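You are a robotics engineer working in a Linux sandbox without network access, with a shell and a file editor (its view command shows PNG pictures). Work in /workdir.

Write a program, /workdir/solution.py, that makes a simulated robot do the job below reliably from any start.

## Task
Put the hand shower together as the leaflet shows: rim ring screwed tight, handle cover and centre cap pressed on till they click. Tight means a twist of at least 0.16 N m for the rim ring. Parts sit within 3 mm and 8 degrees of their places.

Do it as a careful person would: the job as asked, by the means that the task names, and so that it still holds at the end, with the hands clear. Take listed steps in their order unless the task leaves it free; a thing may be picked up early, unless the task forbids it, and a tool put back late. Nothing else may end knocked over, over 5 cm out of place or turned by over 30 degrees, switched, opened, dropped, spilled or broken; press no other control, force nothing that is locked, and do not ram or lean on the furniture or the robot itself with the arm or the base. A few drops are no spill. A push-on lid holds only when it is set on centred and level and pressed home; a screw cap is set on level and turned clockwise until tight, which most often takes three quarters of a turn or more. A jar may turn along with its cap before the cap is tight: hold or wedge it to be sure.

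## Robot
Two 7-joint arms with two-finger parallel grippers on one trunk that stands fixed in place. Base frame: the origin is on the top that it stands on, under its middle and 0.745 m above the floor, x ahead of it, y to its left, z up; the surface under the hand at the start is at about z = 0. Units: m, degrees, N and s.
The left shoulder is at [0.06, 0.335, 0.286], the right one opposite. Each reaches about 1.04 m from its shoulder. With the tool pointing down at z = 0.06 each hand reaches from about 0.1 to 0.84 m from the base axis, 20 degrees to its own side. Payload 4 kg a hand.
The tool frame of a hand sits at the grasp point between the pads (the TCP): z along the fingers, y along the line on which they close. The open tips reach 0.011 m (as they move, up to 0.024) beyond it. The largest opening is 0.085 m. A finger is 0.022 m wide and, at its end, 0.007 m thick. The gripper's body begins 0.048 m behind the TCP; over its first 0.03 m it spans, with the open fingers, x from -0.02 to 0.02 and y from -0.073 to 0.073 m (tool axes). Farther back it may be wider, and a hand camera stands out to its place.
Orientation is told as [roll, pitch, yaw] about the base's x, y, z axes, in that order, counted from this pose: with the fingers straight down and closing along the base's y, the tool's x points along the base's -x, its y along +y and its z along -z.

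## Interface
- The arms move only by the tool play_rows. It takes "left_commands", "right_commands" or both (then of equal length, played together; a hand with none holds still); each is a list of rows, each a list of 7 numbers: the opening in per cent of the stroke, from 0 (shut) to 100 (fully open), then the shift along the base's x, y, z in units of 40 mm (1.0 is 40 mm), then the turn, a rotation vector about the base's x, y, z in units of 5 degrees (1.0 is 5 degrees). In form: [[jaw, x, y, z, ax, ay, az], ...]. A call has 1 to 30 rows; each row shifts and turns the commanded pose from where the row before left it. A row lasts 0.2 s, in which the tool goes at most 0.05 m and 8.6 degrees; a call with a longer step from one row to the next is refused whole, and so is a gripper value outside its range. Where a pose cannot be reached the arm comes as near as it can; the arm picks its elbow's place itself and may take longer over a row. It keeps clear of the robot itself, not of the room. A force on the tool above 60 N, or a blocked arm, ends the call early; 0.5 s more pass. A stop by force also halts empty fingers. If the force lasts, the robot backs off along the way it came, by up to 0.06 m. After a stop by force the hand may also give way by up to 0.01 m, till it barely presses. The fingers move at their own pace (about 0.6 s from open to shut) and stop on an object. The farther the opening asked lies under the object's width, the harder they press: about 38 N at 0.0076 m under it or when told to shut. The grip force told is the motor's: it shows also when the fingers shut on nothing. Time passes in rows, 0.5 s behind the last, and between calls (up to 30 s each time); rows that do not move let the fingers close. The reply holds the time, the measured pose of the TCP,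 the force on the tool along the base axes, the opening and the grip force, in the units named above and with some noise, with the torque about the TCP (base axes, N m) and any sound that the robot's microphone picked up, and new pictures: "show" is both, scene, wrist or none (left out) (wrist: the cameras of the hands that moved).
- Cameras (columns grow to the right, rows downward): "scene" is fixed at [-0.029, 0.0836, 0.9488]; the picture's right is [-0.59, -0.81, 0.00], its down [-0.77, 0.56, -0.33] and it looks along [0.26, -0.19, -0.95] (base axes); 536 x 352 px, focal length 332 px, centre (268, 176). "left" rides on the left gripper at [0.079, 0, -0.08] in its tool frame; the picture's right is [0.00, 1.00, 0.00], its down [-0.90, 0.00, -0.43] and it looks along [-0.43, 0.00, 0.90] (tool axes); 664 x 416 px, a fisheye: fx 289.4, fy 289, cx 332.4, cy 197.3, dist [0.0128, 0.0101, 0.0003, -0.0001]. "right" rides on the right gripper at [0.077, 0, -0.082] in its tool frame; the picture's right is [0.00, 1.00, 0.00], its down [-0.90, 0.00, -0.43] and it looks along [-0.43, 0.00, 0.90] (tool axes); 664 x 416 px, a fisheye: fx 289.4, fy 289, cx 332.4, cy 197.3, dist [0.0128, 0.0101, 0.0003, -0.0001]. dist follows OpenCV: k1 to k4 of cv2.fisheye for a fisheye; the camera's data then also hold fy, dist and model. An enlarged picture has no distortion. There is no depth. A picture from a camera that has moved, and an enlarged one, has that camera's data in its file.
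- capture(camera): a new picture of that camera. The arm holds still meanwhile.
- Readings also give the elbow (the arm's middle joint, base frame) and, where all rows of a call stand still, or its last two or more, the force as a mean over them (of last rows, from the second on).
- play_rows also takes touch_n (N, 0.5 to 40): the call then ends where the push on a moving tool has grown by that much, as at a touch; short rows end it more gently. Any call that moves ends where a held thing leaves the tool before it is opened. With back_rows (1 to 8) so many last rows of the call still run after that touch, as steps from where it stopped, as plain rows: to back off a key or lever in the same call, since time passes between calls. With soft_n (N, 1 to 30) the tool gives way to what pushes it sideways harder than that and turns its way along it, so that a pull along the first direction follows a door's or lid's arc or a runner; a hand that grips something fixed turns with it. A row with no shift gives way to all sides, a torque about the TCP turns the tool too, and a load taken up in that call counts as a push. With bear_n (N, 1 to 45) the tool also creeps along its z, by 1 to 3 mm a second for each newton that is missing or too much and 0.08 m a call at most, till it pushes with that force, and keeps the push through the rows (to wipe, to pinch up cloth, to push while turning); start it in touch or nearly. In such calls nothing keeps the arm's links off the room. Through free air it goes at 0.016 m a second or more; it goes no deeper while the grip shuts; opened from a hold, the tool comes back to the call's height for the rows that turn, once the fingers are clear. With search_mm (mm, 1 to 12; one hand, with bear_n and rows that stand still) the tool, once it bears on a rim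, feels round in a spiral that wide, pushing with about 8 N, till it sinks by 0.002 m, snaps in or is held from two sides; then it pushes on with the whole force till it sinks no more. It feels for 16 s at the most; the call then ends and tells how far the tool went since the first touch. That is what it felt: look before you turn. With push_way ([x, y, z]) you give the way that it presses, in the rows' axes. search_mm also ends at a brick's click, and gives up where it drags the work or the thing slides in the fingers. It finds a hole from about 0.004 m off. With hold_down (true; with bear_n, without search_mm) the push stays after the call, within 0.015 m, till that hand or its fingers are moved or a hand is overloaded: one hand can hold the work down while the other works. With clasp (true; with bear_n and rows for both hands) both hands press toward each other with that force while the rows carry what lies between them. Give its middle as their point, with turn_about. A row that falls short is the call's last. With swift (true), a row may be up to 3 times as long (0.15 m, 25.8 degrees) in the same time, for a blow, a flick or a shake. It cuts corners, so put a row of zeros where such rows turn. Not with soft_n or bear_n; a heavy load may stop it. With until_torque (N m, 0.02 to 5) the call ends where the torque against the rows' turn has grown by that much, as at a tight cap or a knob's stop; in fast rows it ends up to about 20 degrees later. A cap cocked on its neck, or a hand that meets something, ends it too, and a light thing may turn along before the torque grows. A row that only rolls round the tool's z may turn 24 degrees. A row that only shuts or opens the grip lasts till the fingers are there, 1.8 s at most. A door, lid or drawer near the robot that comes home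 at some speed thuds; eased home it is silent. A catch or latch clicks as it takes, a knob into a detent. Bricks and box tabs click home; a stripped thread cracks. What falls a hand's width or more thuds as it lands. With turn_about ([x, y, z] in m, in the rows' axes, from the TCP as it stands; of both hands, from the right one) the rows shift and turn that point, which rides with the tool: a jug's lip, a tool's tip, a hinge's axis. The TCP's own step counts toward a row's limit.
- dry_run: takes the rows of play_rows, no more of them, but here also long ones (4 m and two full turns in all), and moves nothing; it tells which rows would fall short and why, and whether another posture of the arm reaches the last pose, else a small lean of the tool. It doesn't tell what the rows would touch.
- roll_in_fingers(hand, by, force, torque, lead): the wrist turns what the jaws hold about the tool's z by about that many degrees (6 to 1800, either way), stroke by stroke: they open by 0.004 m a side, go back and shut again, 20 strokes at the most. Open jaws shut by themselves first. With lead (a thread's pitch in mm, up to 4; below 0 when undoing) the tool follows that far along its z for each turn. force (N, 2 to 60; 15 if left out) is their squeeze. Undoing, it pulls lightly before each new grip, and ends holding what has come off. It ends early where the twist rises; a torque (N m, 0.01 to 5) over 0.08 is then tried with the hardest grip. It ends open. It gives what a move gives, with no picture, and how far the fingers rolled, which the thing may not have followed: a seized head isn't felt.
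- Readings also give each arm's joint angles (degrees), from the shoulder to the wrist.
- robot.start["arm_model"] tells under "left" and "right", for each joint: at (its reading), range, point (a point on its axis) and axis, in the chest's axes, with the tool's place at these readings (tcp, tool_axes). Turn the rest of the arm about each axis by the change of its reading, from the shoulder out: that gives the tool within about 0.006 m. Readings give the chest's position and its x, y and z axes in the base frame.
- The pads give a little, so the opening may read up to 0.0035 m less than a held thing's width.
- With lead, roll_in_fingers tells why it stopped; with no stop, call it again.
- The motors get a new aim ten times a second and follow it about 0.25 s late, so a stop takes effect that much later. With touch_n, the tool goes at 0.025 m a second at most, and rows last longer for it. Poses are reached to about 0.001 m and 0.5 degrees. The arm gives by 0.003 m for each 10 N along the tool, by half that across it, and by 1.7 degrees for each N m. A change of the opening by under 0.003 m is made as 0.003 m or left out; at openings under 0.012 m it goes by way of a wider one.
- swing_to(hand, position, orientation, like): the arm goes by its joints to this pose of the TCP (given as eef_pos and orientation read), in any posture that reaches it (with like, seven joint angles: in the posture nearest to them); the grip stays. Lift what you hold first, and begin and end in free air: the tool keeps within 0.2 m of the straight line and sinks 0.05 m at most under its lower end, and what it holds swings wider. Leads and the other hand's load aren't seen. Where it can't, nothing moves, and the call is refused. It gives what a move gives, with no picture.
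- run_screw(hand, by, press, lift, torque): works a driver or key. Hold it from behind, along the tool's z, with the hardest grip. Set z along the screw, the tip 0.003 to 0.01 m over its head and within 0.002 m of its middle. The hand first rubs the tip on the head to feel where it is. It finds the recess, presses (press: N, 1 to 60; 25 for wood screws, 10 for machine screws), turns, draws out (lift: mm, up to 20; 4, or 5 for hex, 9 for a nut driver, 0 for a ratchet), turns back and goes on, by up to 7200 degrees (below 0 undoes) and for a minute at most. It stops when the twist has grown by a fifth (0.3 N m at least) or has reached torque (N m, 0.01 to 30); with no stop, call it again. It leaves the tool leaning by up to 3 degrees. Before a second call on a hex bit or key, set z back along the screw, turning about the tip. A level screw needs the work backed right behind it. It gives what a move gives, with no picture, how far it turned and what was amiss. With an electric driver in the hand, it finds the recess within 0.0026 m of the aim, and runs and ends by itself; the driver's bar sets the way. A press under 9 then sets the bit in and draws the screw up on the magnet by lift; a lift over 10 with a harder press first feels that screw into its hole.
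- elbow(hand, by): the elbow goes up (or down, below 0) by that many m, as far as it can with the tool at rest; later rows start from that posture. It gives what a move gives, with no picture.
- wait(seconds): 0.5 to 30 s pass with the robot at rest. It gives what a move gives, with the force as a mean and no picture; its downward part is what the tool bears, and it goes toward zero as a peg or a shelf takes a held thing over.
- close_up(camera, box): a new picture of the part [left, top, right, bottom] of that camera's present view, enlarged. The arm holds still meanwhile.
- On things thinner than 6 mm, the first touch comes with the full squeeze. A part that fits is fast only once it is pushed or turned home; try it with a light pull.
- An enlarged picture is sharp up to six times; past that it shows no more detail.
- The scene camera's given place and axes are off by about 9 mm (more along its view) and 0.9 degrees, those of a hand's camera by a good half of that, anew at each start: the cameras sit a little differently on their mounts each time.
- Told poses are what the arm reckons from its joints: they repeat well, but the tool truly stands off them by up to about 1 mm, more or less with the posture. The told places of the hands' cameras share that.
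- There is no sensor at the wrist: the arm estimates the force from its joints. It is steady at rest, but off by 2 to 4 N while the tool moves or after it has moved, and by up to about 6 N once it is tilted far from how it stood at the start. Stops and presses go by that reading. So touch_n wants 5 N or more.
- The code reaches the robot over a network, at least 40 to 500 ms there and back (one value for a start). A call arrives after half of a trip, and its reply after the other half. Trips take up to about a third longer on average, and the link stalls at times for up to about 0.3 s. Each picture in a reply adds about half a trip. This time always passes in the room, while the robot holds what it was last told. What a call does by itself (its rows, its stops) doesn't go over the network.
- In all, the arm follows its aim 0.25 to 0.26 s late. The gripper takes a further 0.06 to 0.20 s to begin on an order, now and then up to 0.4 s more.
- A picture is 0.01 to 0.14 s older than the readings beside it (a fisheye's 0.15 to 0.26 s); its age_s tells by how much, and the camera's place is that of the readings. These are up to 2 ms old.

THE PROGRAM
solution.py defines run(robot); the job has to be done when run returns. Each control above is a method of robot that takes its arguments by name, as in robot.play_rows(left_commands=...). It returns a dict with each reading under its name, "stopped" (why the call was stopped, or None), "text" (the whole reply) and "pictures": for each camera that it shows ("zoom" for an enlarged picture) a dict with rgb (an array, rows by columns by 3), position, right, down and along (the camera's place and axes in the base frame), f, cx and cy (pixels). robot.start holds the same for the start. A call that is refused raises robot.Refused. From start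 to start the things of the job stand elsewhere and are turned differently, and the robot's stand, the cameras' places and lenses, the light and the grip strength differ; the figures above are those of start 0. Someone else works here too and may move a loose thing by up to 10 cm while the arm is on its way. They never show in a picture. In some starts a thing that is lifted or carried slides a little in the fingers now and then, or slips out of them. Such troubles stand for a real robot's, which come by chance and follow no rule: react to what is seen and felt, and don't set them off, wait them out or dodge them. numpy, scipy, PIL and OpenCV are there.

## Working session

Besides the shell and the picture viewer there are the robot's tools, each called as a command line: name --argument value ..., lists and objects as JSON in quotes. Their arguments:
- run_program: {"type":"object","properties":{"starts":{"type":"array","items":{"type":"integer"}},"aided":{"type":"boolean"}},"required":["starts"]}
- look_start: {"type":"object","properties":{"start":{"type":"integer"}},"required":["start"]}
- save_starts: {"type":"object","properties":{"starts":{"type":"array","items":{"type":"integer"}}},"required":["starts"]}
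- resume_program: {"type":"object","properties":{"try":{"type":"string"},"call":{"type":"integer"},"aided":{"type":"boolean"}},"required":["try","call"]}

Start 0 reads:
clock: 0.0
left_eef_pos: [0.4358, 0.1465, 0.2779]
left_orientation: [0.0, -0.1, -0.1]
left_contact_force: [0.0, 0.0, 0.0]
left_wrist_torque: [0.0, 0.0, 0.0]
left_finger_gap: 0.0851
left_finger_force: 0.0
left_joint angles: [-1.7, 21.0, -38.5, 91.2, 13.5, 72.5, 141.0]
left_elbow: [0.206, 0.3409, 0.68]
right_eef_pos: [0.4913, -0.2334, 0.2815]
right_orientation: [0.0, -0.1, -0.1]
right_contact_force: [0.0, 0.0, 0.0]
right_wrist_torque: [0.0, 0.0, 0.0]
right_finger_gap: 0.0851
right_finger_force: 0.1
right_joint angles: [-25.6, 32.2, -63.0, 85.9, 28.9, 79.5, 140.9]
right_elbow: [0.2539, -0.433, 0.6451]
chest position: [-0.0, -0.0001, 0.2859]
chest axes: [[1.0, 0.0, 0.0], [0.0, 1.0, 0.0], [0.0, 0.0, 1.0]]
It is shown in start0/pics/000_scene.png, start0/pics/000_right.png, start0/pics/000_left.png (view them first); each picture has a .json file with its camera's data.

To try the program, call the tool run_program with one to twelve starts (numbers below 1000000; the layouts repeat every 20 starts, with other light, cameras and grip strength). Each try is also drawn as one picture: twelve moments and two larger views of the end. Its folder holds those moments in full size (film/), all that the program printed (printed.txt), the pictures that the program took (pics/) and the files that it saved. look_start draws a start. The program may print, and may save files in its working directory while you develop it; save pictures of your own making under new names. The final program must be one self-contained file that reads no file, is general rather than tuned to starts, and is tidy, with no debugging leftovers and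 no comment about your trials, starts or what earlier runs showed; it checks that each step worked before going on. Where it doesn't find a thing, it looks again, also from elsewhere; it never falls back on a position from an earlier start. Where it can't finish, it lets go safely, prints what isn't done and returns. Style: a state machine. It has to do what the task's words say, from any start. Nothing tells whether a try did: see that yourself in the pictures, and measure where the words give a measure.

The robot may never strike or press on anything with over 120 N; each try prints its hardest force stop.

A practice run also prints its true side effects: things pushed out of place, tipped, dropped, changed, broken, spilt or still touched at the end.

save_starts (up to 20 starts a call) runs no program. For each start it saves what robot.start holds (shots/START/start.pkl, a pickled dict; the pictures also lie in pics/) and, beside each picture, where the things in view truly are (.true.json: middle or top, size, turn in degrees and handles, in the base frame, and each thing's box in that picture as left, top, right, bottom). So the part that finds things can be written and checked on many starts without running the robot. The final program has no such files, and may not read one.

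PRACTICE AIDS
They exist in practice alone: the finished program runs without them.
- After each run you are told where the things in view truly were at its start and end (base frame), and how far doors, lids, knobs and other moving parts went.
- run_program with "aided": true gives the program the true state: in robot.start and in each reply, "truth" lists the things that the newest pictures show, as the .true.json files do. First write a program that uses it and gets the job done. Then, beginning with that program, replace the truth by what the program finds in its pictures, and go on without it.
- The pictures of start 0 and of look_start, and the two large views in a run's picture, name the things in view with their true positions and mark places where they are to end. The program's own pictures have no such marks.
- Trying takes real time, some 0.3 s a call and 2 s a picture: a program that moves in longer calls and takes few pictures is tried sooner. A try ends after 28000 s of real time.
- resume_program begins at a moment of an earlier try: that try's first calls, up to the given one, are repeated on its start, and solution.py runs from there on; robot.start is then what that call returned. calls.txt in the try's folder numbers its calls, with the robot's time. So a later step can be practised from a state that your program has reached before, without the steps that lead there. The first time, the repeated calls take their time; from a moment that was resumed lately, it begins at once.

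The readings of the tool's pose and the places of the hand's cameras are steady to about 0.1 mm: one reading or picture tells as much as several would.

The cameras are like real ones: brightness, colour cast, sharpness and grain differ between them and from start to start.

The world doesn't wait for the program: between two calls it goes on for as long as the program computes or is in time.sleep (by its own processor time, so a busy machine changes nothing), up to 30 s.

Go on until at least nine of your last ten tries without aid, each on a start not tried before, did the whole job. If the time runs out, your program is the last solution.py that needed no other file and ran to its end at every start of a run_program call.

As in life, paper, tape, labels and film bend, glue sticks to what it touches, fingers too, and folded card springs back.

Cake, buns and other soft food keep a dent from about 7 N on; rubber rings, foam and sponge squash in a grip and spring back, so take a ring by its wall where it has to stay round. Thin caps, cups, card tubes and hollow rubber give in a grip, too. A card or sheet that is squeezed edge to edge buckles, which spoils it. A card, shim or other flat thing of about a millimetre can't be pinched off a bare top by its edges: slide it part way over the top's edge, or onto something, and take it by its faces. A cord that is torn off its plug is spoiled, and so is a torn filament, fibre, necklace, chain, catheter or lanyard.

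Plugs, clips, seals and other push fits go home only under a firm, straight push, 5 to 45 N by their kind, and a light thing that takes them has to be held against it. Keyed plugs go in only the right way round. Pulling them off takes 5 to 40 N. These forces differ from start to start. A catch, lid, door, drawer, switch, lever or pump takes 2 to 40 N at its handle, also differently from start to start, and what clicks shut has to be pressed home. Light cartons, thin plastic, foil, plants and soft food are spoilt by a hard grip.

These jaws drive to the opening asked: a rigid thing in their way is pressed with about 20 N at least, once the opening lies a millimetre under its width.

```bash
cd /workdir; ls -laR . | head -50; cat start0/pics/*.json; nproc; python3 -c "import cv2, scipy, numpy; print(cv2.__version__, scipy.__version__, numpy.__version__)"
```

```text
.:
total 16
drwxr-xr-x  4 agent agent 4096 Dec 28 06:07 .
drwxr-xr-x 22 root  root  4096 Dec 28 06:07 ..
drwxr-xr-x  2 agent agent 4096 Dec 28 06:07 pics
drwxr-xr-x  3 agent agent 4096 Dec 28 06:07 start0

./pics:
total 8
drwxr-xr-x 2 agent agent 4096 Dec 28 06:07 .
drwxr-xr-x 4 agent agent 4096 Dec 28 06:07 ..

./start0:
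total 12
drwxr-xr-x 3 agent agent 4096 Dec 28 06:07 .
drwxr-xr-x 4 agent agent 4096 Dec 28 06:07 ..
drwxr-xr-x 2 agent agent 4096 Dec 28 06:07 pics

./start0/pics:
total 1184
drwxr-xr-x 2 agent agent   4096 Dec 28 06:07 .
drwxr-xr-x 3 agent agent   4096 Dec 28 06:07 ..
-rw-r--r-- 1 agent agent    273 Jan  1  1970 000_left.json
-rw-r--r-- 1 agent agent 425123 Jan  1  1970 000_left.png
-rw-r--r-- 1 agent agent    272 Jan  1  1970 000_right.json
-rw-r--r-- 1 agent agent 467202 Jan  1  1970 000_right.png
-rw-r--r-- 1 agent agent    199 Jan  1  1970 000_scene.json
-rw-r--r-- 1 agent agent 291148 Jan  1  1970 000_scene.png
{"position": [0.3563, 0.1471, 0.3581], "right": [0.0012, 1.0, -0.0011], "down": [0.9021, -0.0006, 0.4316], "along": [0.4316, -0.0015, -0.9021], "f": 289.4, "cx": 332.4, "cy": 197.3, "fy": 289.0, "dist": [0.0128, 0.0101, 0.0003, -0.0001], "model": "fisheye", "age_s": 0.191}{"position": [0.4139, -0.2329, 0.3621], "right": [0.0008, 1.0, -0.0005], "down": [0.9018, -0.0005, 0.432], "along": [0.432, -0.0009, -0.9018], "f": 289.4, "cx": 332.4, "cy": 197.3, "fy": 289.0, "dist": [0.0128, 0.0101, 0.0003, -0.0001], "model": "fisheye", "age_s": 0.192}{"position": [-0.029, 0.0836, 0.9488], "right": [-0.5872, -0.8094, 0.0], "down": [-0.7653, 0.5553, -0.3255], "along": [0.2634, -0.1911, -0.9456], "f": 331.8, "cx": 268.0, "cy": 176.0, "age_s": 0.113}2
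4.12.0 1.16.1 2.3.5
```

View /workdir/start0/pics/000_scene.png

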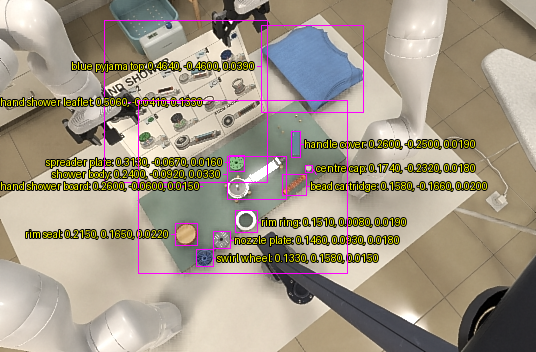

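View /workdir/start0/pics/000_right.png

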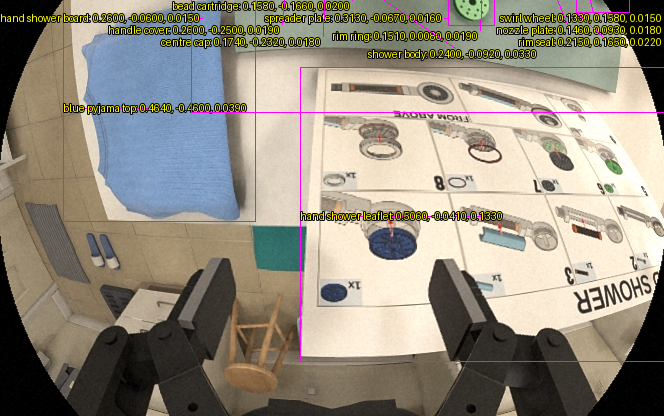

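View /workdir/start0/pics/000_left.png

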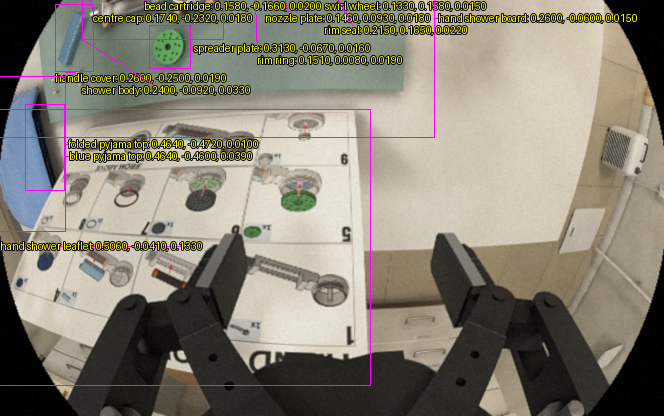

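save_starts --starts '[0,1,2,3,4,5,6,7,8,9,10,11,12,13,14,15,16,17,18,19]'

```text
shots/0: start.pkl, pics/000_scene.true.json, pics/000_right.true.json, pics/000_left.true.json
shots/1: start.pkl, pics/000_scene.true.json, pics/000_right.true.json, pics/000_left.true.json
shots/2: start.pkl, pics/000_scene.true.json, pics/000_right.true.json, pics/000_left.true.json
shots/3: start.pkl, pics/000_scene.true.json, pics/000_right.true.json, pics/000_left.true.json
shots/4: start.pkl, pics/000_scene.true.json, pics/000_right.true.json, pics/000_left.true.json
shots/5: start.pkl, pics/000_scene.true.json, pics/000_right.true.json, pics/000_left.true.json
shots/6: start.pkl, pics/000_scene.true.json, pics/000_right.true.json, pics/000_left.true.json
shots/7: start.pkl, pics/000_scene.true.json, pics/000_right.true.json, pics/000_left.true.json
shots/8: start.pkl, pics/000_scene.true.json, pics/000_right.true.json, pics/000_left.true.json
shots/9: start.pkl, pics/000_scene.true.json, pics/000_right.true.json, pics/000_left.true.json
shots/10: start.pkl, pics/000_scene.true.json, pics/000_right.true.json, pics/000_left.true.json
shots/11: start.pkl, pics/000_scene.true.json, pics/000_right.true.json, pics/000_left.true.json
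shots/12: start.pkl, pics/000_scene.true.json, pics/000_right.true.json, pics/000_left.true.json
shots/13: start.pkl, pics/000_scene.true.json, pics/000_right.true.json, pics/000_left.true.json
shots/14: start.pkl, pics/000_scene.true.json, pics/000_right.true.json, pics/000_left.true.json
shots/15: start.pkl, pics/000_scene.true.json, pics/000_right.true.json, pics/000_left.true.json
shots/16: start.pkl, pics/000_scene.true.json, pics/000_right.true.json, pics/000_left.true.json
shots/17: start.pkl, pics/000_scene.true.json, pics/000_right.true.json, pics/000_left.true.json
shots/18: start.pkl, pics/000_scene.true.json, pics/000_right.true.json, pics/000_left.true.json
shots/19: start.pkl, pics/000_scene.true.json, pics/000_right.true.json, pics/000_left.true.json
```

```bash
cd /workdir; ls -R shots/0; python3 -c "
import json,pickle
for t in json.load(open('shots/0/pics/000_scene.true.json')) if isinstance(json.load(open('shots/0/pics/000_scene.true.json')),list) else [json.load(open('shots/0/pics/000_scene.true.json'))]: print(t)
s=pickle.load(open('shots/0/start.pkl','rb'))
for k,v in s.items():
    if k!='pictures': print(k,v)
print({c:{k:(v if k!='rgb' else v.shape) for k,v in p.items()} for c,p in s['pictures'].items()})
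"
```

```text
shots/0:
pics
start.pkl

shots/0/pics:
000_left.json
000_left.png
000_left.true.json
000_right.json
000_right.png
000_right.true.json
000_scene.json
000_scene.png
000_scene.true.json
{'time_s': 0.0, 'things': [{'name': 'bead cartridge', 'centre': [0.158, -0.166, 0.02], 'size': [0.079, 0.017, 0.017], 'yaw': 94.0, 'tilt': 11, 'foot_top_z': [0.01, 0.03], 'box': [282, 174, 306, 195]}, {'name': 'swirl wheel', 'centre': [0.133, 0.158, 0.015], 'size': [0.045, 0.045, 0.008], 'yaw': -165.0, 'tilt': 33, 'foot_top_z': [-0.002, 0.033], 'box': [196, 249, 213, 266]}, {'name': 'spreader plate', 'centre': [0.313, -0.067, 0.016], 'size': [0.045, 0.045, 0.008], 'yaw': -22.0, 'tilt': 0, 'foot_top_z': [0.012, 0.02], 'box': [229, 155, 244, 171]}, {'name': 'nozzle plate', 'centre': [0.146, 0.093, 0.018], 'size': [0.045, 0.045, 0.012], 'yaw': 9.0, 'tilt': 0, 'foot_top_z': [0.012, 0.024], 'box': [213, 231, 230, 248]}, {'name': 'rim seal', 'centre': [0.215, 0.165, 0.022], 'size': [0.059, 0.059, 0.004], 'yaw': -90.0, 'tilt': 0, 'foot_top_z': [0.02, 0.024], 'box': [175, 223, 197, 245]}, {'name': 'handle cover', 'centre': [0.26, -0.25, 0.019], 'size': [0.081, 0.026, 0.014], 'yaw': 142.0, 'tilt': 0, 'foot_top_z': [0.012, 0.026], 'box': [291, 131, 300, 157]}, {'name': 'rim ring', 'centre': [0.151, 0.008, 0.019], 'size': [0.059, 0.059, 0.013], 'yaw': -88.0, 'tilt': 0, 'foot_top_z': [0.012, 0.025], 'box': [235, 210, 257, 232]}, {'name': 'centre cap', 'centre': [0.174, -0.232, 0.018], 'size': [0.018, 0.018, 0.012], 'yaw': 179.0, 'tilt': 0, 'foot_top_z': [0.012, 0.024], 'box': [305, 165, 312, 172]}, {'name': 'hand shower leaflet', 'centre': [0.506, -0.041, 0.133], 'size': [0.42, 0.193, 0.265], 'yaw': -90.0, 'tilt': 0, 'foot_top_z': [0.0, 0.265], 'box': [104, 20, 267, 182]}, {'name': 'blue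 pyjama top', 'centre': [0.464, -0.46, 0.039], 'corners': [[0.608, -0.366, 0.014], [0.314, -0.368, 0.016], [0.32, -0.581, 0.002], [0.608, -0.58, 0.002]], 'top_z': 0.056, 'own_corners': [[0.32, -0.581, 0.002], [0.608, -0.58, 0.002], [0.534, -0.481, 0.047], [0.396, -0.476, 0.047]], 'lies_open': 0.43, 'neck': [0.465, -0.56, 0.047], 'box': [261, 25, 363, 112]}, {'name': 'folded pyjama top', 'centre': [0.464, -0.472, 0.01], 'size': [0.189, 0.229, 0.021], 'yaw': -91.0, 'tilt': 0, 'foot_top_z': [0.0, 0.021]}, {'name': 'hand shower board', 'centre': [0.26, -0.06, 0.015], 'size': [0.58, 0.25, 0.029], 'yaw': -90.0, 'tilt': 0, 'foot_top_z': [0.0, 0.029], 'box': [138, 100, 347, 273]}, {'name': 'shower body', 'centre': [0.24, -0.092, 0.033], 'size': [0.193, 0.059, 0.042], 'yaw': -90.0, 'tilt': 0, 'foot_top_z': [0.012, 0.054], 'box': [227, 156, 286, 199]}]}
stopped None
text clock: 0.0
left_eef_pos: [0.4358, 0.1465, 0.2779]
left_orientation: [0.0, -0.1, -0.1]
left_contact_force: [0.0, 0.0, 0.0]
left_wrist_torque: [0.0, 0.0, 0.0]
left_finger_gap: 0.0851
left_finger_force: 0.0
left_joint angles: [-1.7, 21.0, -38.5, 91.2, 13.5, 72.5, 141.0]
left_elbow: [0.206, 0.3409, 0.68]
right_eef_pos: [0.4913, -0.2334, 0.2815]
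right_orientation: [0.0, -0.1, -0.1]
right_contact_force: [0.0, 0.0, 0.0]
right_wrist_torque: [0.0, 0.0, 0.0]
right_finger_gap: 0.0851
right_finger_force: 0.1
right_joint angles: [-25.6, 32.2, -63.0, 85.9, 28.9, 79.5, 140.9]
right_elbow: [0.2539, -0.433, 0.6451]
chest position: [-0.0, -0.0001, 0.2859]
chest axes: [[1.0, 0.0, 0.0], [0.0, 1.0, 0.0], [0.0, 0.0, 1.0]]
clock 0.0
left_eef_pos [0.4358, 0.1465, 0.2779]
left_orientation [0.0, -0.1, -0.1]
left_contact_force [0.0, 0.0, 0.0]
left_wrist_torque [0.0, 0.0, 0.0]
left_finger_gap 0.0851
left_finger_force 0.0
left_joint angles [-1.7, 21.0, -38.5, 91.2, 13.5, 72.5, 141.0]
left_elbow [0.206, 0.3409, 0.68]
right_eef_pos [0.4913, -0.2334, 0.2815]
right_orientation [0.0, -0.1, -0.1]
right_contact_force [0.0, 0.0, 0.0]
right_wrist_torque [0.0, 0.0, 0.0]
right_finger_gap 0.0851
right_finger_force 0.1
right_joint angles [-25.6, 32.2, -63.0, 85.9, 28.9, 79.5, 140.9]
right_elbow [0.2539, -0.433, 0.6451]
chest position [-0.0, -0.0001, 0.2859]
chest axes [[1.0, 0.0, 0.0], [0.0, 1.0, 0.0], [0.0, 0.0, 1.0]]
arm_model {'left': {'at': [-1.67, 20.95, -38.54, 91.23, 13.54, 72.5, 140.97], 'range': [[-175.0, 175.0], [-126.0, 126.0], [-175.0, 175.0], [2.0, 145.0], [-175.0, 175.0], [-117.0, 117.0], [-175.0, 175.0]], 'point': [[0.06, 0.33, -0.1283], [0.0598, 0.3354, 0.0], [0.1349, 0.3439, 0.1965], [0.2065, 0.341, 0.3944], [0.3573, 0.2106, 0.3333], [0.4356, 0.1467, 0.3016], [0.4357, 0.1465, 0.1341]], 'axis': [[0.0, 0.0, -1.0], [-0.0292, 0.9996, 0.0], [0.3574, 0.0104, 0.9339], [0.5588, 0.7988, -0.2228], [0.7405, -0.6016, -0.2997], [0.6307, 0.776, 0.0006], [0.0011, -0.0002, -1.0]], 'slides': [False, False, False, False, False, False, False], 'tcp': [0.4358, 0.1465, -0.0079], 'tool_axes': [[-1.0, 0.0013, -0.0011], [0.0013, 1.0, -0.0002], [0.0011, -0.0002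, -1.0]]}, 'right': {'at': [-25.62, 32.15, -62.97, 85.93, 28.87, 79.49, 140.93], 'range': [[-175.0, 175.0], [-126.0, 126.0], [-175.0, 175.0], [2.0, 145.0], [-175.0, 175.0], [-117.0, 117.0], [-175.0, 175.0]], 'point': [[0.06, -0.33, -0.1283], [0.0577, -0.3348, 0.0], [0.1559, -0.389, 0.1782], [0.2537, -0.4327, 0.3593], [0.41, -0.299, 0.3246], [0.4908, -0.2333, 0.3054], [0.4909, -0.2332, 0.1379]], 'axis': [[0.0, 0.0, 1.0], [0.4323, 0.9017, 0.0], [-0.4799, 0.2301, -0.8466], [-0.4836, 0.7358, 0.4741], [-0.7642, -0.619, 0.1811], [-0.6295, 0.777, -0.0009], [-0.0015, -0.0001, 1.0]], 'slides': [False, False, False, False, False, False, False], 'tcp': [0.4912, -0.2332, -0.0041], 'tool_axes': [[-1.0, 0.0009, -0.0015], [0.0009, 1.0, 0.0001], [0.0015, 0.0001, -1.0]]}}
{'scene': {'position': array([-0.029 ,  0.0836,  0.9488]), 'right': array([-0.5872, -0.8094,  0.    ]), 'down': array([-0.7653,  0.5553, -0.3255]), 'along': array([ 0.2634, -0.1911, -0.9456]), 'f': 331.8, 'cx': 268.0, 'cy': 176.0, 'age_s': 0.113, 'rgb': (352, 536, 3)}, 'right': {'position': array([ 0.4139, -0.2329,  0.3621]), 'right': array([ 8.e-04,  1.e+00, -5.e-04]), 'down': array([ 9.018e-01, -5.000e-04,  4.320e-01]), 'along': array([ 4.320e-01, -9.000e-04, -9.018e-01]), 'f': 289.4, 'cx': 332.4, 'cy': 197.3, 'fy': 289.0, 'dist': array([ 0.0128,  0.0101,  0.0003, -0.0001]), 'model': 'fisheye', 'age_s': 0.192, 'rgb': (416, 664, 3)}, 'left': {'position': array([0.3563, 0.1471, 0.3581]), 'right': array([ 0.0012,  1.    , -0.0011]), 'down': array([ 9.021e-01, -6.000e-04,  4.316e-01]), 'along': array([ 0.4316, -0.0015, -0.9021]), 'f': 289.4, 'cx': 332.4, 'cy': 197.3, 'fy': 289.0, 'dist': array([ 0.0128,  0.0101,  0.0003, -0.0001]), 'model': 'fisheye', 'age_s': 0.191, 'rgb': (416, 664, 3)}}
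```

```bash
cd /workdir; mkdir -p v; python3 -c "
import cv2,numpy as np
for k in range(2):
  ims=[cv2.imread(f'shots/{i}/pics/000_scene.png') for i in range(k*10,k*10+10)]
  ims+= [np.zeros_like(ims[0])]*2
  cv2.imwrite(f'v/all{k}.png',np.vstack([np.hstack(ims[r*3:r*3+3]) for r in range(4)]))
"
```

```text
(no output)
```

View /workdir/v/all0.png

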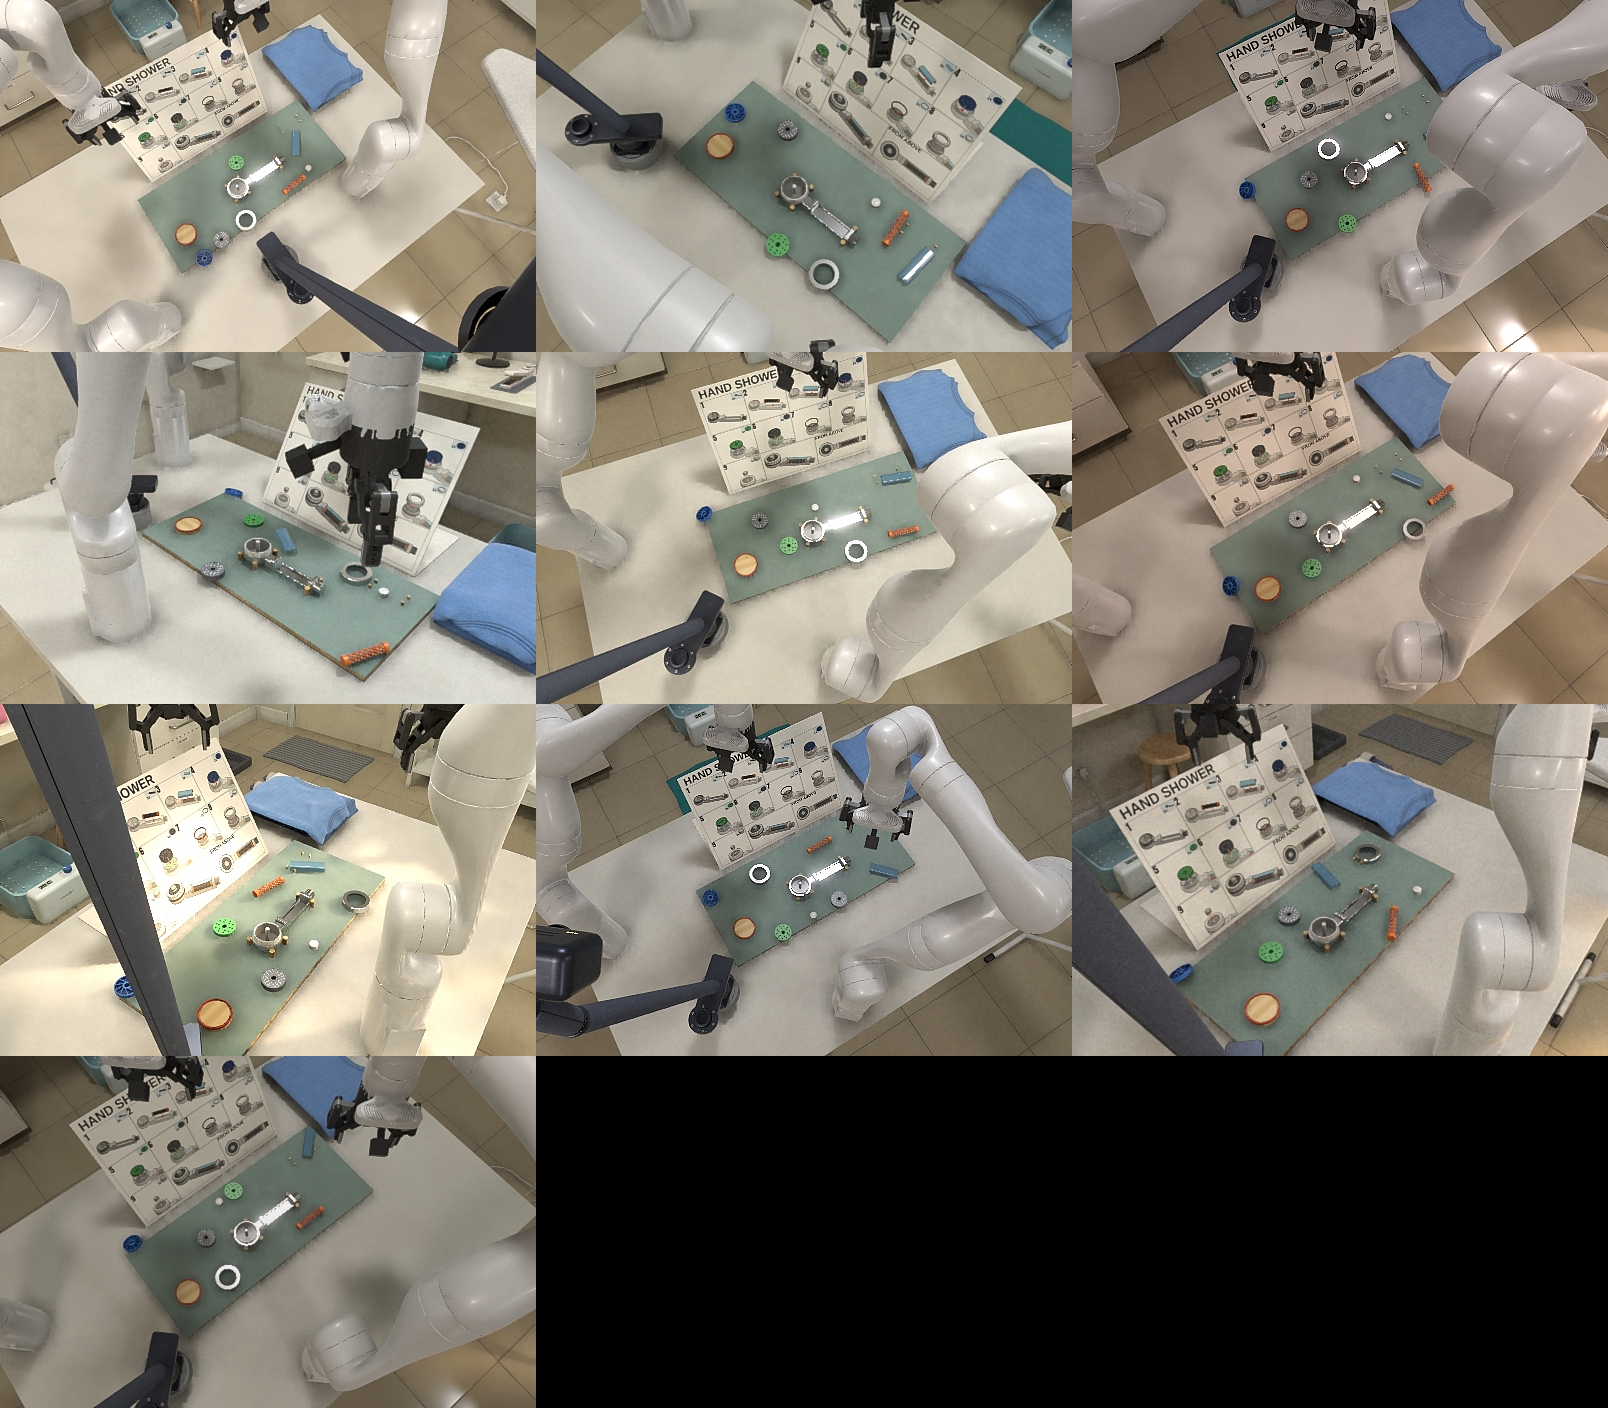

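View /workdir/v/all1.png

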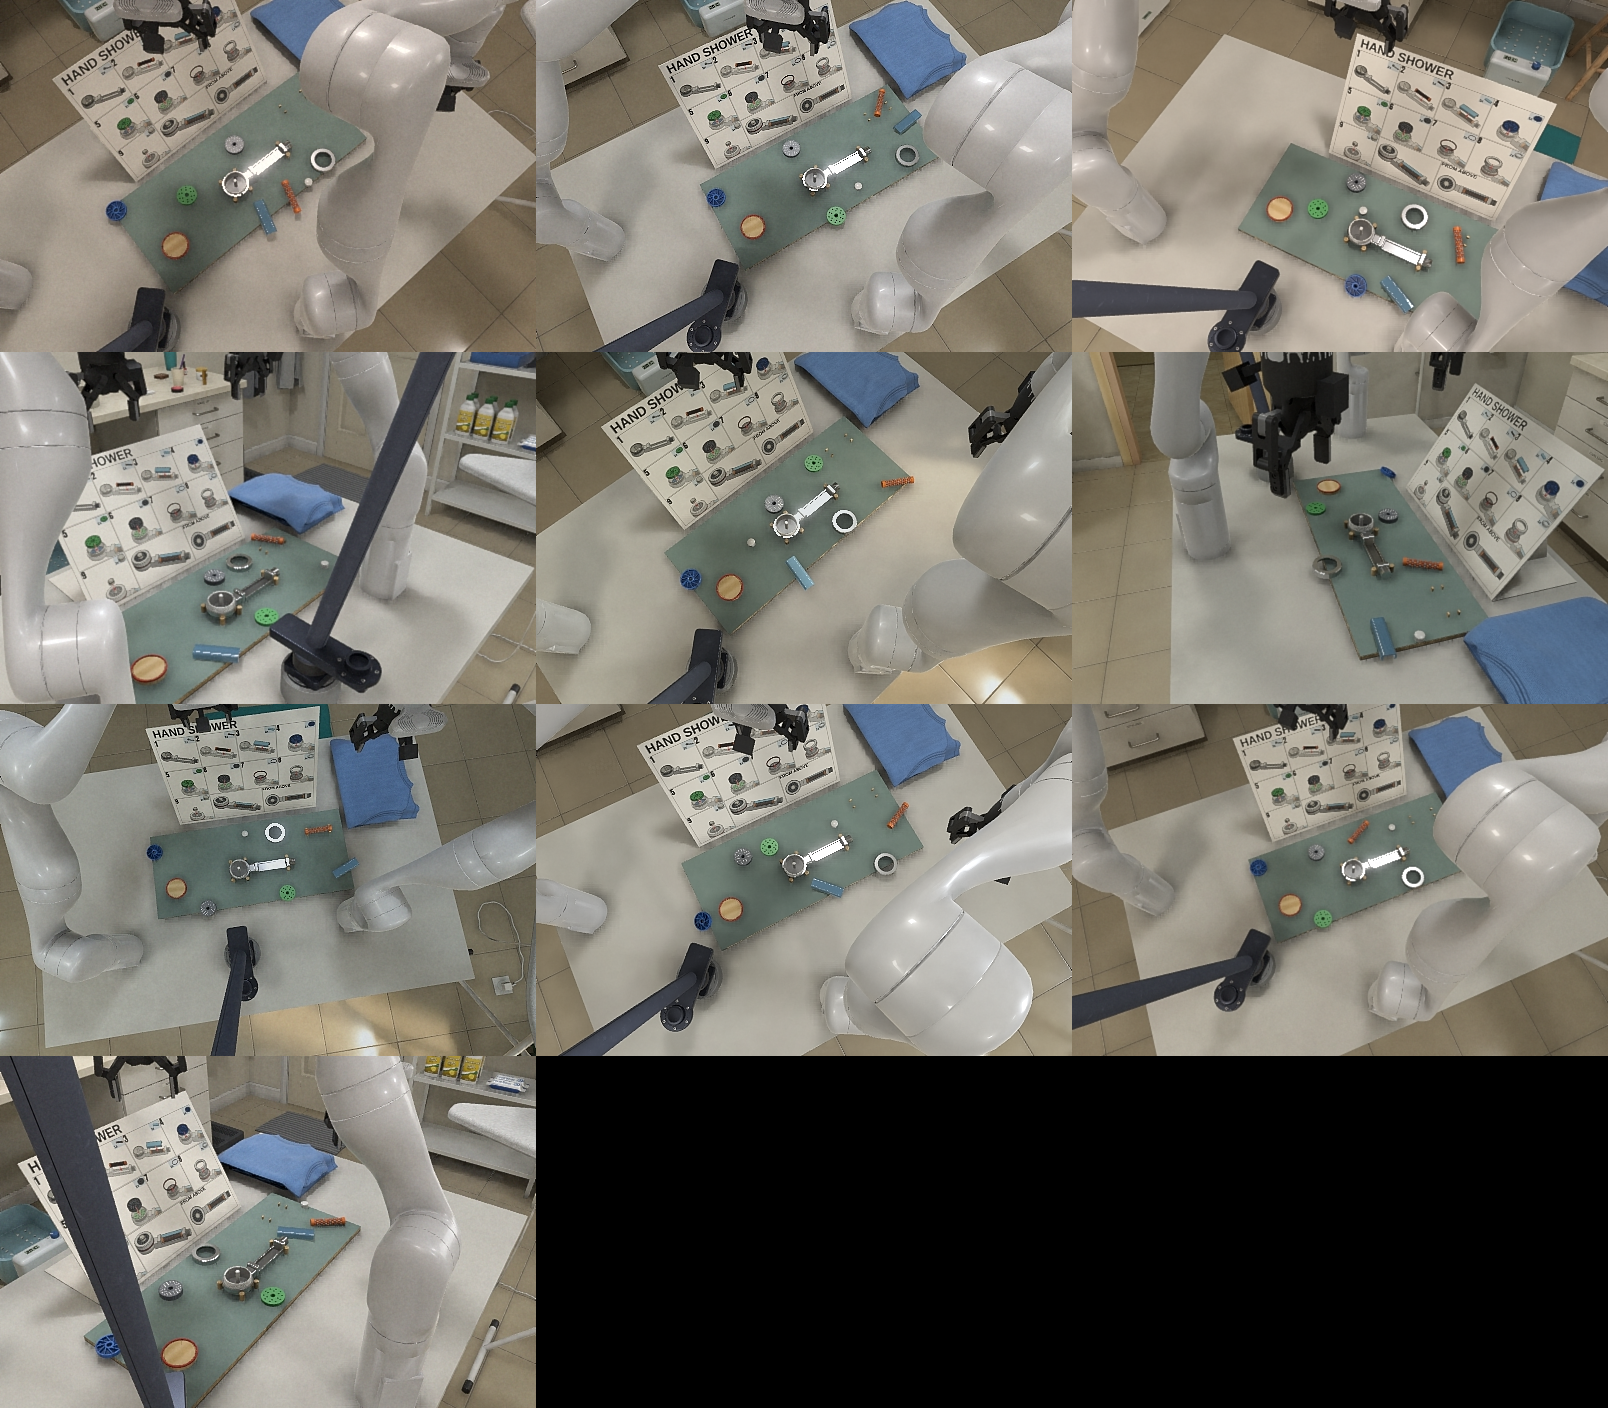

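```bash
cd /workdir; python3 -c "
import json,pickle
for i in range(20):
    print('---',i)
    s=pickle.load(open(f'shots/{i}/start.pkl','rb'))
    print(s['left_eef_pos'],s['right_eef_pos'],s['chest position'], s['pictures']['scene']['position'])
    for t in json.load(open(f'shots/{i}/pics/000_scene.true.json'))['things']:
        if i<6 or t['name'] in ('shower body','hand shower board'): print('  ',t['name'],t.get('centre'),t.get('size'),t.get('yaw'),t.get('tilt'),t.get('foot_top_z'))
"
```

```text
--- 0
[0.4358, 0.1465, 0.2779] [0.4913, -0.2334, 0.2815] [-0.0, -0.0001, 0.2859] [-0.029   0.0836  0.9488]
   bead cartridge [0.158, -0.166, 0.02] [0.079, 0.017, 0.017] 94.0 11 [0.01, 0.03]
   swirl wheel [0.133, 0.158, 0.015] [0.045, 0.045, 0.008] -165.0 33 [-0.002, 0.033]
   spreader plate [0.313, -0.067, 0.016] [0.045, 0.045, 0.008] -22.0 0 [0.012, 0.02]
   nozzle plate [0.146, 0.093, 0.018] [0.045, 0.045, 0.012] 9.0 0 [0.012, 0.024]
   rim seal [0.215, 0.165, 0.022] [0.059, 0.059, 0.004] -90.0 0 [0.02, 0.024]
   handle cover [0.26, -0.25, 0.019] [0.081, 0.026, 0.014] 142.0 0 [0.012, 0.026]
   rim ring [0.151, 0.008, 0.019] [0.059, 0.059, 0.013] -88.0 0 [0.012, 0.025]
   centre cap [0.174, -0.232, 0.018] [0.018, 0.018, 0.012] 179.0 0 [0.012, 0.024]
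   hand shower leaflet [0.506, -0.041, 0.133] [0.42, 0.193, 0.265] -90.0 0 [0.0, 0.265]
   blue pyjama top [0.464, -0.46, 0.039] None None None None
   folded pyjama top [0.464, -0.472, 0.01] [0.189, 0.229, 0.021] -91.0 0 [0.0, 0.021]
   hand shower board [0.26, -0.06, 0.015] [0.58, 0.25, 0.029] -90.0 0 [0.0, 0.029]
   shower body [0.24, -0.092, 0.033] [0.193, 0.059, 0.042] -90.0 0 [0.012, 0.054]
--- 1
[0.4589, -0.0237, 0.3628] [0.3488, -0.5216, 0.3476] [-0.0, 0.0001, 0.2858] [ 0.3361 -0.4856  0.952 ]
   bead cartridge [0.524, -0.223, 0.02] [0.079, 0.017, 0.017] -129.0 11 [0.01, 0.03]
   swirl wheel [0.21, 0.067, 0.016] [0.045, 0.045, 0.008] 165.0 0 [0.012, 0.02]
   spreader plate [0.289, -0.238, 0.016] [0.045, 0.045, 0.008] 139.0 0 [0.012, 0.02]
   nozzle plate [0.323, 0.013, 0.018] [0.045, 0.045, 0.012] -60.0 0 [0.012, 0.024]
   rim seal [0.177, -0.014, 0.022] [0.059, 0.059, 0.004] -45.0 0 [0.02, 0.024]
   handle cover [0.552, -0.299, 0.019] [0.081, 0.026, 0.014] -141.0 0 [0.012, 0.026]
   rim ring [0.374, -0.303, 0.019] [0.059, 0.059, 0.013] 79.0 0 [0.012, 0.025]
   centre cap [0.491, -0.166, 0.018] [0.018, 0.018, 0.012] 2.0 0 [0.012, 0.024]
   hand shower leaflet [0.53, 0.044, 0.133] [0.42, 0.193, 0.265] -47.0 0 [0.0, 0.265]
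   shower body [0.376, -0.178, 0.033] [0.193, 0.059, 0.042] -45.0 0 [0.012, 0.054]
   hand shower board [0.368, -0.142, 0.015] [0.58, 0.25, 0.029] -45.0 0 [0.0, 0.029]
--- 2
[0.4533, -0.0755, 0.3503] [0.4152, -0.4568, 0.3214] [0.0001, 0.0002, 0.2857] [-0.0078 -0.1868  0.9955]
   bead cartridge [0.326, -0.339, 0.02] [0.079, 0.017, 0.017] 37.0 11 [0.01, 0.03]
   swirl wheel [0.187, 0.099, 0.013] [0.045, 0.045, 0.008] 145.0 25 [-0.001, 0.027]
   spreader plate [0.163, -0.175, 0.016] [0.045, 0.045, 0.008] 135.0 0 [0.012, 0.02]
   nozzle plate [0.251, -0.052, 0.018] [0.045, 0.045, 0.012] 100.0 0 [0.012, 0.024]
   rim seal [0.141, -0.049, 0.022] [0.059, 0.059, 0.004] -45.0 0 [0.02, 0.024]
   handle cover [0.426, -0.355, 0.019] [0.081, 0.026, 0.014] 41.0 0 [0.012, 0.026]
   rim ring [0.344, -0.081, 0.019] [0.059, 0.059, 0.013] 121.0 0 [0.012, 0.025]
   centre cap [0.476, -0.217, 0.018] [0.018, 0.018, 0.012] 155.0 0 [0.012, 0.024]
   hand shower leaflet [0.522, -0.013, 0.133] [0.42, 0.193, 0.265] -46.0 0 [0.0, 0.265]
   shower body [0.341, -0.214, 0.033] [0.193, 0.059, 0.042] -45.0 0 [0.012, 0.054]
   hand shower board [0.332, -0.177, 0.015] [0.58, 0.25, 0.029] -45.0 0 [0.0, 0.029]
--- 3
[0.5408, -0.06, 0.2881] [0.419, -0.4653, 0.2655] [-0.0002, -0.0001, 0.2859] [ 0.2882 -0.9537  0.594 ]
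   bead cartridge [0.456, -0.432, 0.021] [0.079, 0.017, 0.017] 21.0 0 [0.012, 0.029]
   swirl wheel [0.237, 0.114, 0.011] [0.045, 0.045, 0.008] -48.0 21 [-0.001, 0.024]
   spreader plate [0.286, -0.03, 0.016] [0.045, 0.045, 0.008] -96.0 0 [0.012, 0.02]
   nozzle plate [0.206, -0.214, 0.018] [0.045, 0.045, 0.012] 78.0 0 [0.012, 0.024]
   rim seal [0.141, -0.049, 0.022] [0.059, 0.059, 0.004] -45.0 0 [0.02, 0.024]
   handle cover [0.352, -0.117, 0.019] [0.081, 0.026, 0.014] 103.0 0 [0.012, 0.026]
   rim ring [0.48, -0.23, 0.019] [0.059, 0.059, 0.013] -66.0 0 [0.012, 0.025]
   centre cap [0.52, -0.286, 0.018] [0.018, 0.018, 0.012] -15.0 0 [0.012, 0.024]
   hand shower leaflet [0.52, -0.006, 0.133] [0.42, 0.193, 0.265] -46.0 0 [0.0, 0.265]
   shower body [0.341, -0.214, 0.033] [0.193, 0.059, 0.042] -45.0 0 [0.012, 0.054]
   hand shower board [0.332, -0.177, 0.015] [0.58, 0.25, 0.029] -45.0 0 [0.0, 0.029]
   blue pyjama top [0.759, -0.315, 0.039] None None None None
   folded pyjama top [0.768, -0.324, 0.01] [0.189, 0.229, 0.021] -46.0 0 [0.0, 0.021]
--- 4
[0.5432, -0.0006, 0.2946] [0.4753, -0.5303, 0.3347] [-0.0, -0.0, 0.2858] [ 0.0473 -0.2305  1.0186]
   bead cartridge [0.433, -0.344, 0.021] [0.079, 0.017, 0.017] -52.0 0 [0.012, 0.029]
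   swirl wheel [0.253, 0.153, 0.014] [0.045, 0.045, 0.008] -97.0 28 [-0.001, 0.028]
   spreader plate [0.27, -0.091, 0.016] [0.045, 0.045, 0.008] 27.0 0 [0.012, 0.02]
   nozzle plate [0.299, 0.009, 0.018] [0.045, 0.045, 0.012] -67.0 0 [0.012, 0.024]
   rim seal [0.177, -0.014, 0.022] [0.059, 0.059, 0.004] -45.0 0 [0.02, 0.024]
   handle cover [0.57, -0.272, 0.019] [0.081, 0.026, 0.014] 126.0 0 [0.012, 0.026]
   rim ring [0.33, -0.254, 0.019] [0.059, 0.059, 0.013] 75.0 0 [0.012, 0.025]
   centre cap [0.395, -0.108, 0.018] [0.018, 0.018, 0.012] 7.0 0 [0.012, 0.024]
   hand shower leaflet [0.55, 0.041, 0.133] [0.42, 0.193, 0.265] -45.0 0 [0.0, 0.265]
   shower body [0.376, -0.178, 0.033] [0.193, 0.059, 0.042] -45.0 0 [0.012, 0.054]
   hand shower board [0.368, -0.141, 0.015] [0.58, 0.25, 0.029] -45.0 0 [0.0, 0.029]
--- 5
[0.4588, -0.0274, 0.3631] [0.4281, -0.4998, 0.288] [0.0001, 0.0002, 0.2857] [-0.0412 -0.2145  0.9424]
   bead cartridge [0.494, -0.391, 0.02] [0.079, 0.017, 0.017] 137.0 11 [0.01, 0.03]
   swirl wheel [0.17, 0.074, 0.015] [0.045, 0.045, 0.008] -132.0 34 [-0.001, 0.032]
   spreader plate [0.244, -0.104, 0.016] [0.045, 0.045, 0.008] 91.0 0 [0.012, 0.02]
   nozzle plate [0.363, -0.045, 0.018] [0.045, 0.045, 0.012] -64.0 0 [0.012, 0.024]
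   rim seal [0.177, -0.014, 0.022] [0.059, 0.059, 0.004] -45.0 0 [0.02, 0.024]
   handle cover [0.528, -0.302, 0.019] [0.081, 0.026, 0.014] -106.0 0 [0.012, 0.026]
   rim ring [0.385, -0.335, 0.019] [0.059, 0.059, 0.013] 128.0 0 [0.012, 0.025]
   centre cap [0.503, -0.171, 0.018] [0.018, 0.018, 0.012] -150.0 0 [0.012, 0.024]
   hand shower leaflet [0.53, 0.048, 0.133] [0.42, 0.193, 0.265] -47.0 0 [0.0, 0.265]
   shower body [0.376, -0.178, 0.033] [0.193, 0.059, 0.042] -45.0 0 [0.012, 0.054]
   hand shower board [0.368, -0.141, 0.015] [0.58, 0.25, 0.029] -45.0 0 [0.0, 0.029]
--- 6
[0.4583, -0.0353, 0.3633] [0.3478, -0.4589, 0.3488] [0.0001, 0.0002, 0.2858] [-0.3568 -0.0447  0.7361]
   shower body [0.341, -0.214, 0.033] [0.193, 0.059, 0.042] -45.0 0 [0.012, 0.054]
   hand shower board [0.332, -0.177, 0.015] [0.58, 0.25, 0.029] -45.0 0 [0.0, 0.029]
--- 7
[0.4584, 0.0355, 0.3634] [0.3625, -0.2831, 0.3538] [-0.0001, 0.0001, 0.2859] [-0.1565 -0.2573  1.2591]
   shower body [0.376, -0.178, 0.033] [0.193, 0.059, 0.042] -45.0 0 [0.012, 0.054]
   hand shower board [0.368, -0.141, 0.015] [0.58, 0.25, 0.029] -45.0 0 [0.0, 0.029]
--- 8
[0.5426, 0.033, 0.2941] [0.48, -0.5688, 0.2547] [-0.0001, 0.0, 0.286] [-0.2969 -0.1009  0.7494]
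   hand shower board [0.368, -0.141, 0.015] [0.58, 0.25, 0.029] -45.0 0 [0.0, 0.029]
   shower body [0.376, -0.178, 0.033] [0.193, 0.059, 0.042] -45.0 0 [0.012, 0.054]
--- 9
[0.4601, 0.0167, 0.3629] [0.4198, -0.3453, 0.333] [0.0001, 0.0001, 0.2857] [-0.0157 -0.2074  0.98  ]
   shower body [0.376, -0.178, 0.033] [0.193, 0.059, 0.042] -45.0 0 [0.012, 0.054]
   hand shower board [0.368, -0.141, 0.015] [0.58, 0.25, 0.029] -45.0 0 [0.0, 0.029]
--- 10
[0.4586, -0.0322, 0.3631] [0.4492, -0.4799, 0.2815] [-0.0, -0.0001, 0.2858] [-0.0294 -0.2368  1.0022]
   shower body [0.376, -0.178, 0.033] [0.193, 0.059, 0.042] -45.0 0 [0.012, 0.054]
   hand shower board [0.368, -0.141, 0.015] [0.58, 0.25, 0.029] -45.0 0 [0.0, 0.029]
--- 11
[0.4572, -0.0469, 0.3632] [0.4103, -0.474, 0.2713] [-0.0001, 0.0, 0.2858] [-0.0184 -0.2056  0.9849]
   shower body [0.376, -0.178, 0.033] [0.193, 0.059, 0.042] -45.0 0 [0.012, 0.054]
   hand shower board [0.368, -0.141, 0.015] [0.58, 0.25, 0.029] -45.0 0 [0.0, 0.029]
--- 12
[0.4595, -0.0194, 0.3635] [0.4548, -0.5989, 0.2593] [0.0, 0.0001, 0.2858] [-0.1104 -0.2513  0.9976]
   hand shower board [0.26, -0.16, 0.015] [0.58, 0.25, 0.029] -90.0 0 [0.0, 0.029]
   shower body [0.24, -0.192, 0.033] [0.193, 0.059, 0.042] -90.0 0 [0.012, 0.054]
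--- 13
[0.4595, 0.0234, 0.3637] [0.5021, -0.381, 0.3355] [-0.0001, -0.0, 0.2857] [-0.313   0.4717  0.6271]
   hand shower board [0.26, -0.06, 0.015] [0.58, 0.25, 0.029] -90.0 0 [0.0, 0.029]
   shower body [0.24, -0.092, 0.033] [0.193, 0.059, 0.042] -90.0 0 [0.012, 0.054]
--- 14
[0.4597, -0.0045, 0.3633] [0.3527, -0.4934, 0.362] [-0.0, 0.0001, 0.2858] [-0.0223 -0.1928  0.9459]
   shower body [0.376, -0.178, 0.033] [0.193, 0.059, 0.042] -45.0 0 [0.012, 0.054]
   hand shower board [0.368, -0.141, 0.015] [0.58, 0.25, 0.029] -45.0 0 [0.0, 0.029]
--- 15
[0.4551, -0.0627, 0.3645] [0.4133, -0.471, 0.363] [0.0, -0.0002, 0.2857] [ 0.68   -0.8672  0.639 ]
   shower body [0.376, -0.178, 0.033] [0.193, 0.059, 0.042] -45.0 0 [0.012, 0.054]
   hand shower board [0.368, -0.141, 0.015] [0.58, 0.25, 0.029] -45.0 0 [0.0, 0.029]
--- 16
[0.543, -0.0177, 0.2911] [0.3933, -0.3754, 0.3467] [-0.0, 0.0001, 0.2858] [ 0.0237 -0.0845  0.9939]
   hand shower board [0.26, -0.06, 0.015] [0.58, 0.25, 0.029] -90.0 0 [0.0, 0.029]
   shower body [0.24, -0.092, 0.033] [0.193, 0.059, 0.042] -90.0 0 [0.012, 0.054]
--- 17
[0.4578, -0.0482, 0.3627] [0.3905, -0.4645, 0.3303] [0.0, -0.0002, 0.2858] [ 0.0899 -0.2292  0.9838]
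   shower body [0.376, -0.178, 0.033] [0.193, 0.059, 0.042] -45.0 0 [0.012, 0.054]
   hand shower board [0.368, -0.141, 0.015] [0.58, 0.25, 0.029] -45.0 0 [0.0, 0.029]
--- 18
[0.4599, 0.0239, 0.3635] [0.4099, -0.475, 0.2781] [0.0, 0.0, 0.2859] [-0.0215 -0.2364  0.9748]
   shower body [0.376, -0.178, 0.033] [0.193, 0.059, 0.042] -45.0 0 [0.012, 0.054]
   hand shower board [0.368, -0.141, 0.015] [0.58, 0.25, 0.029] -45.0 0 [0.0, 0.029]
--- 19
[0.4597, 0.0008, 0.3633] [0.4266, -0.3863, 0.2591] [-0.0002, -0.0, 0.2857] [-0.3699 -0.071   0.6697]
   shower body [0.376, -0.178, 0.033] [0.193, 0.059, 0.042] -45.0 0 [0.012, 0.054]
   hand shower board [0.368, -0.141, 0.015] [0.58, 0.25, 0.029] -45.0 0 [0.0, 0.029]
```

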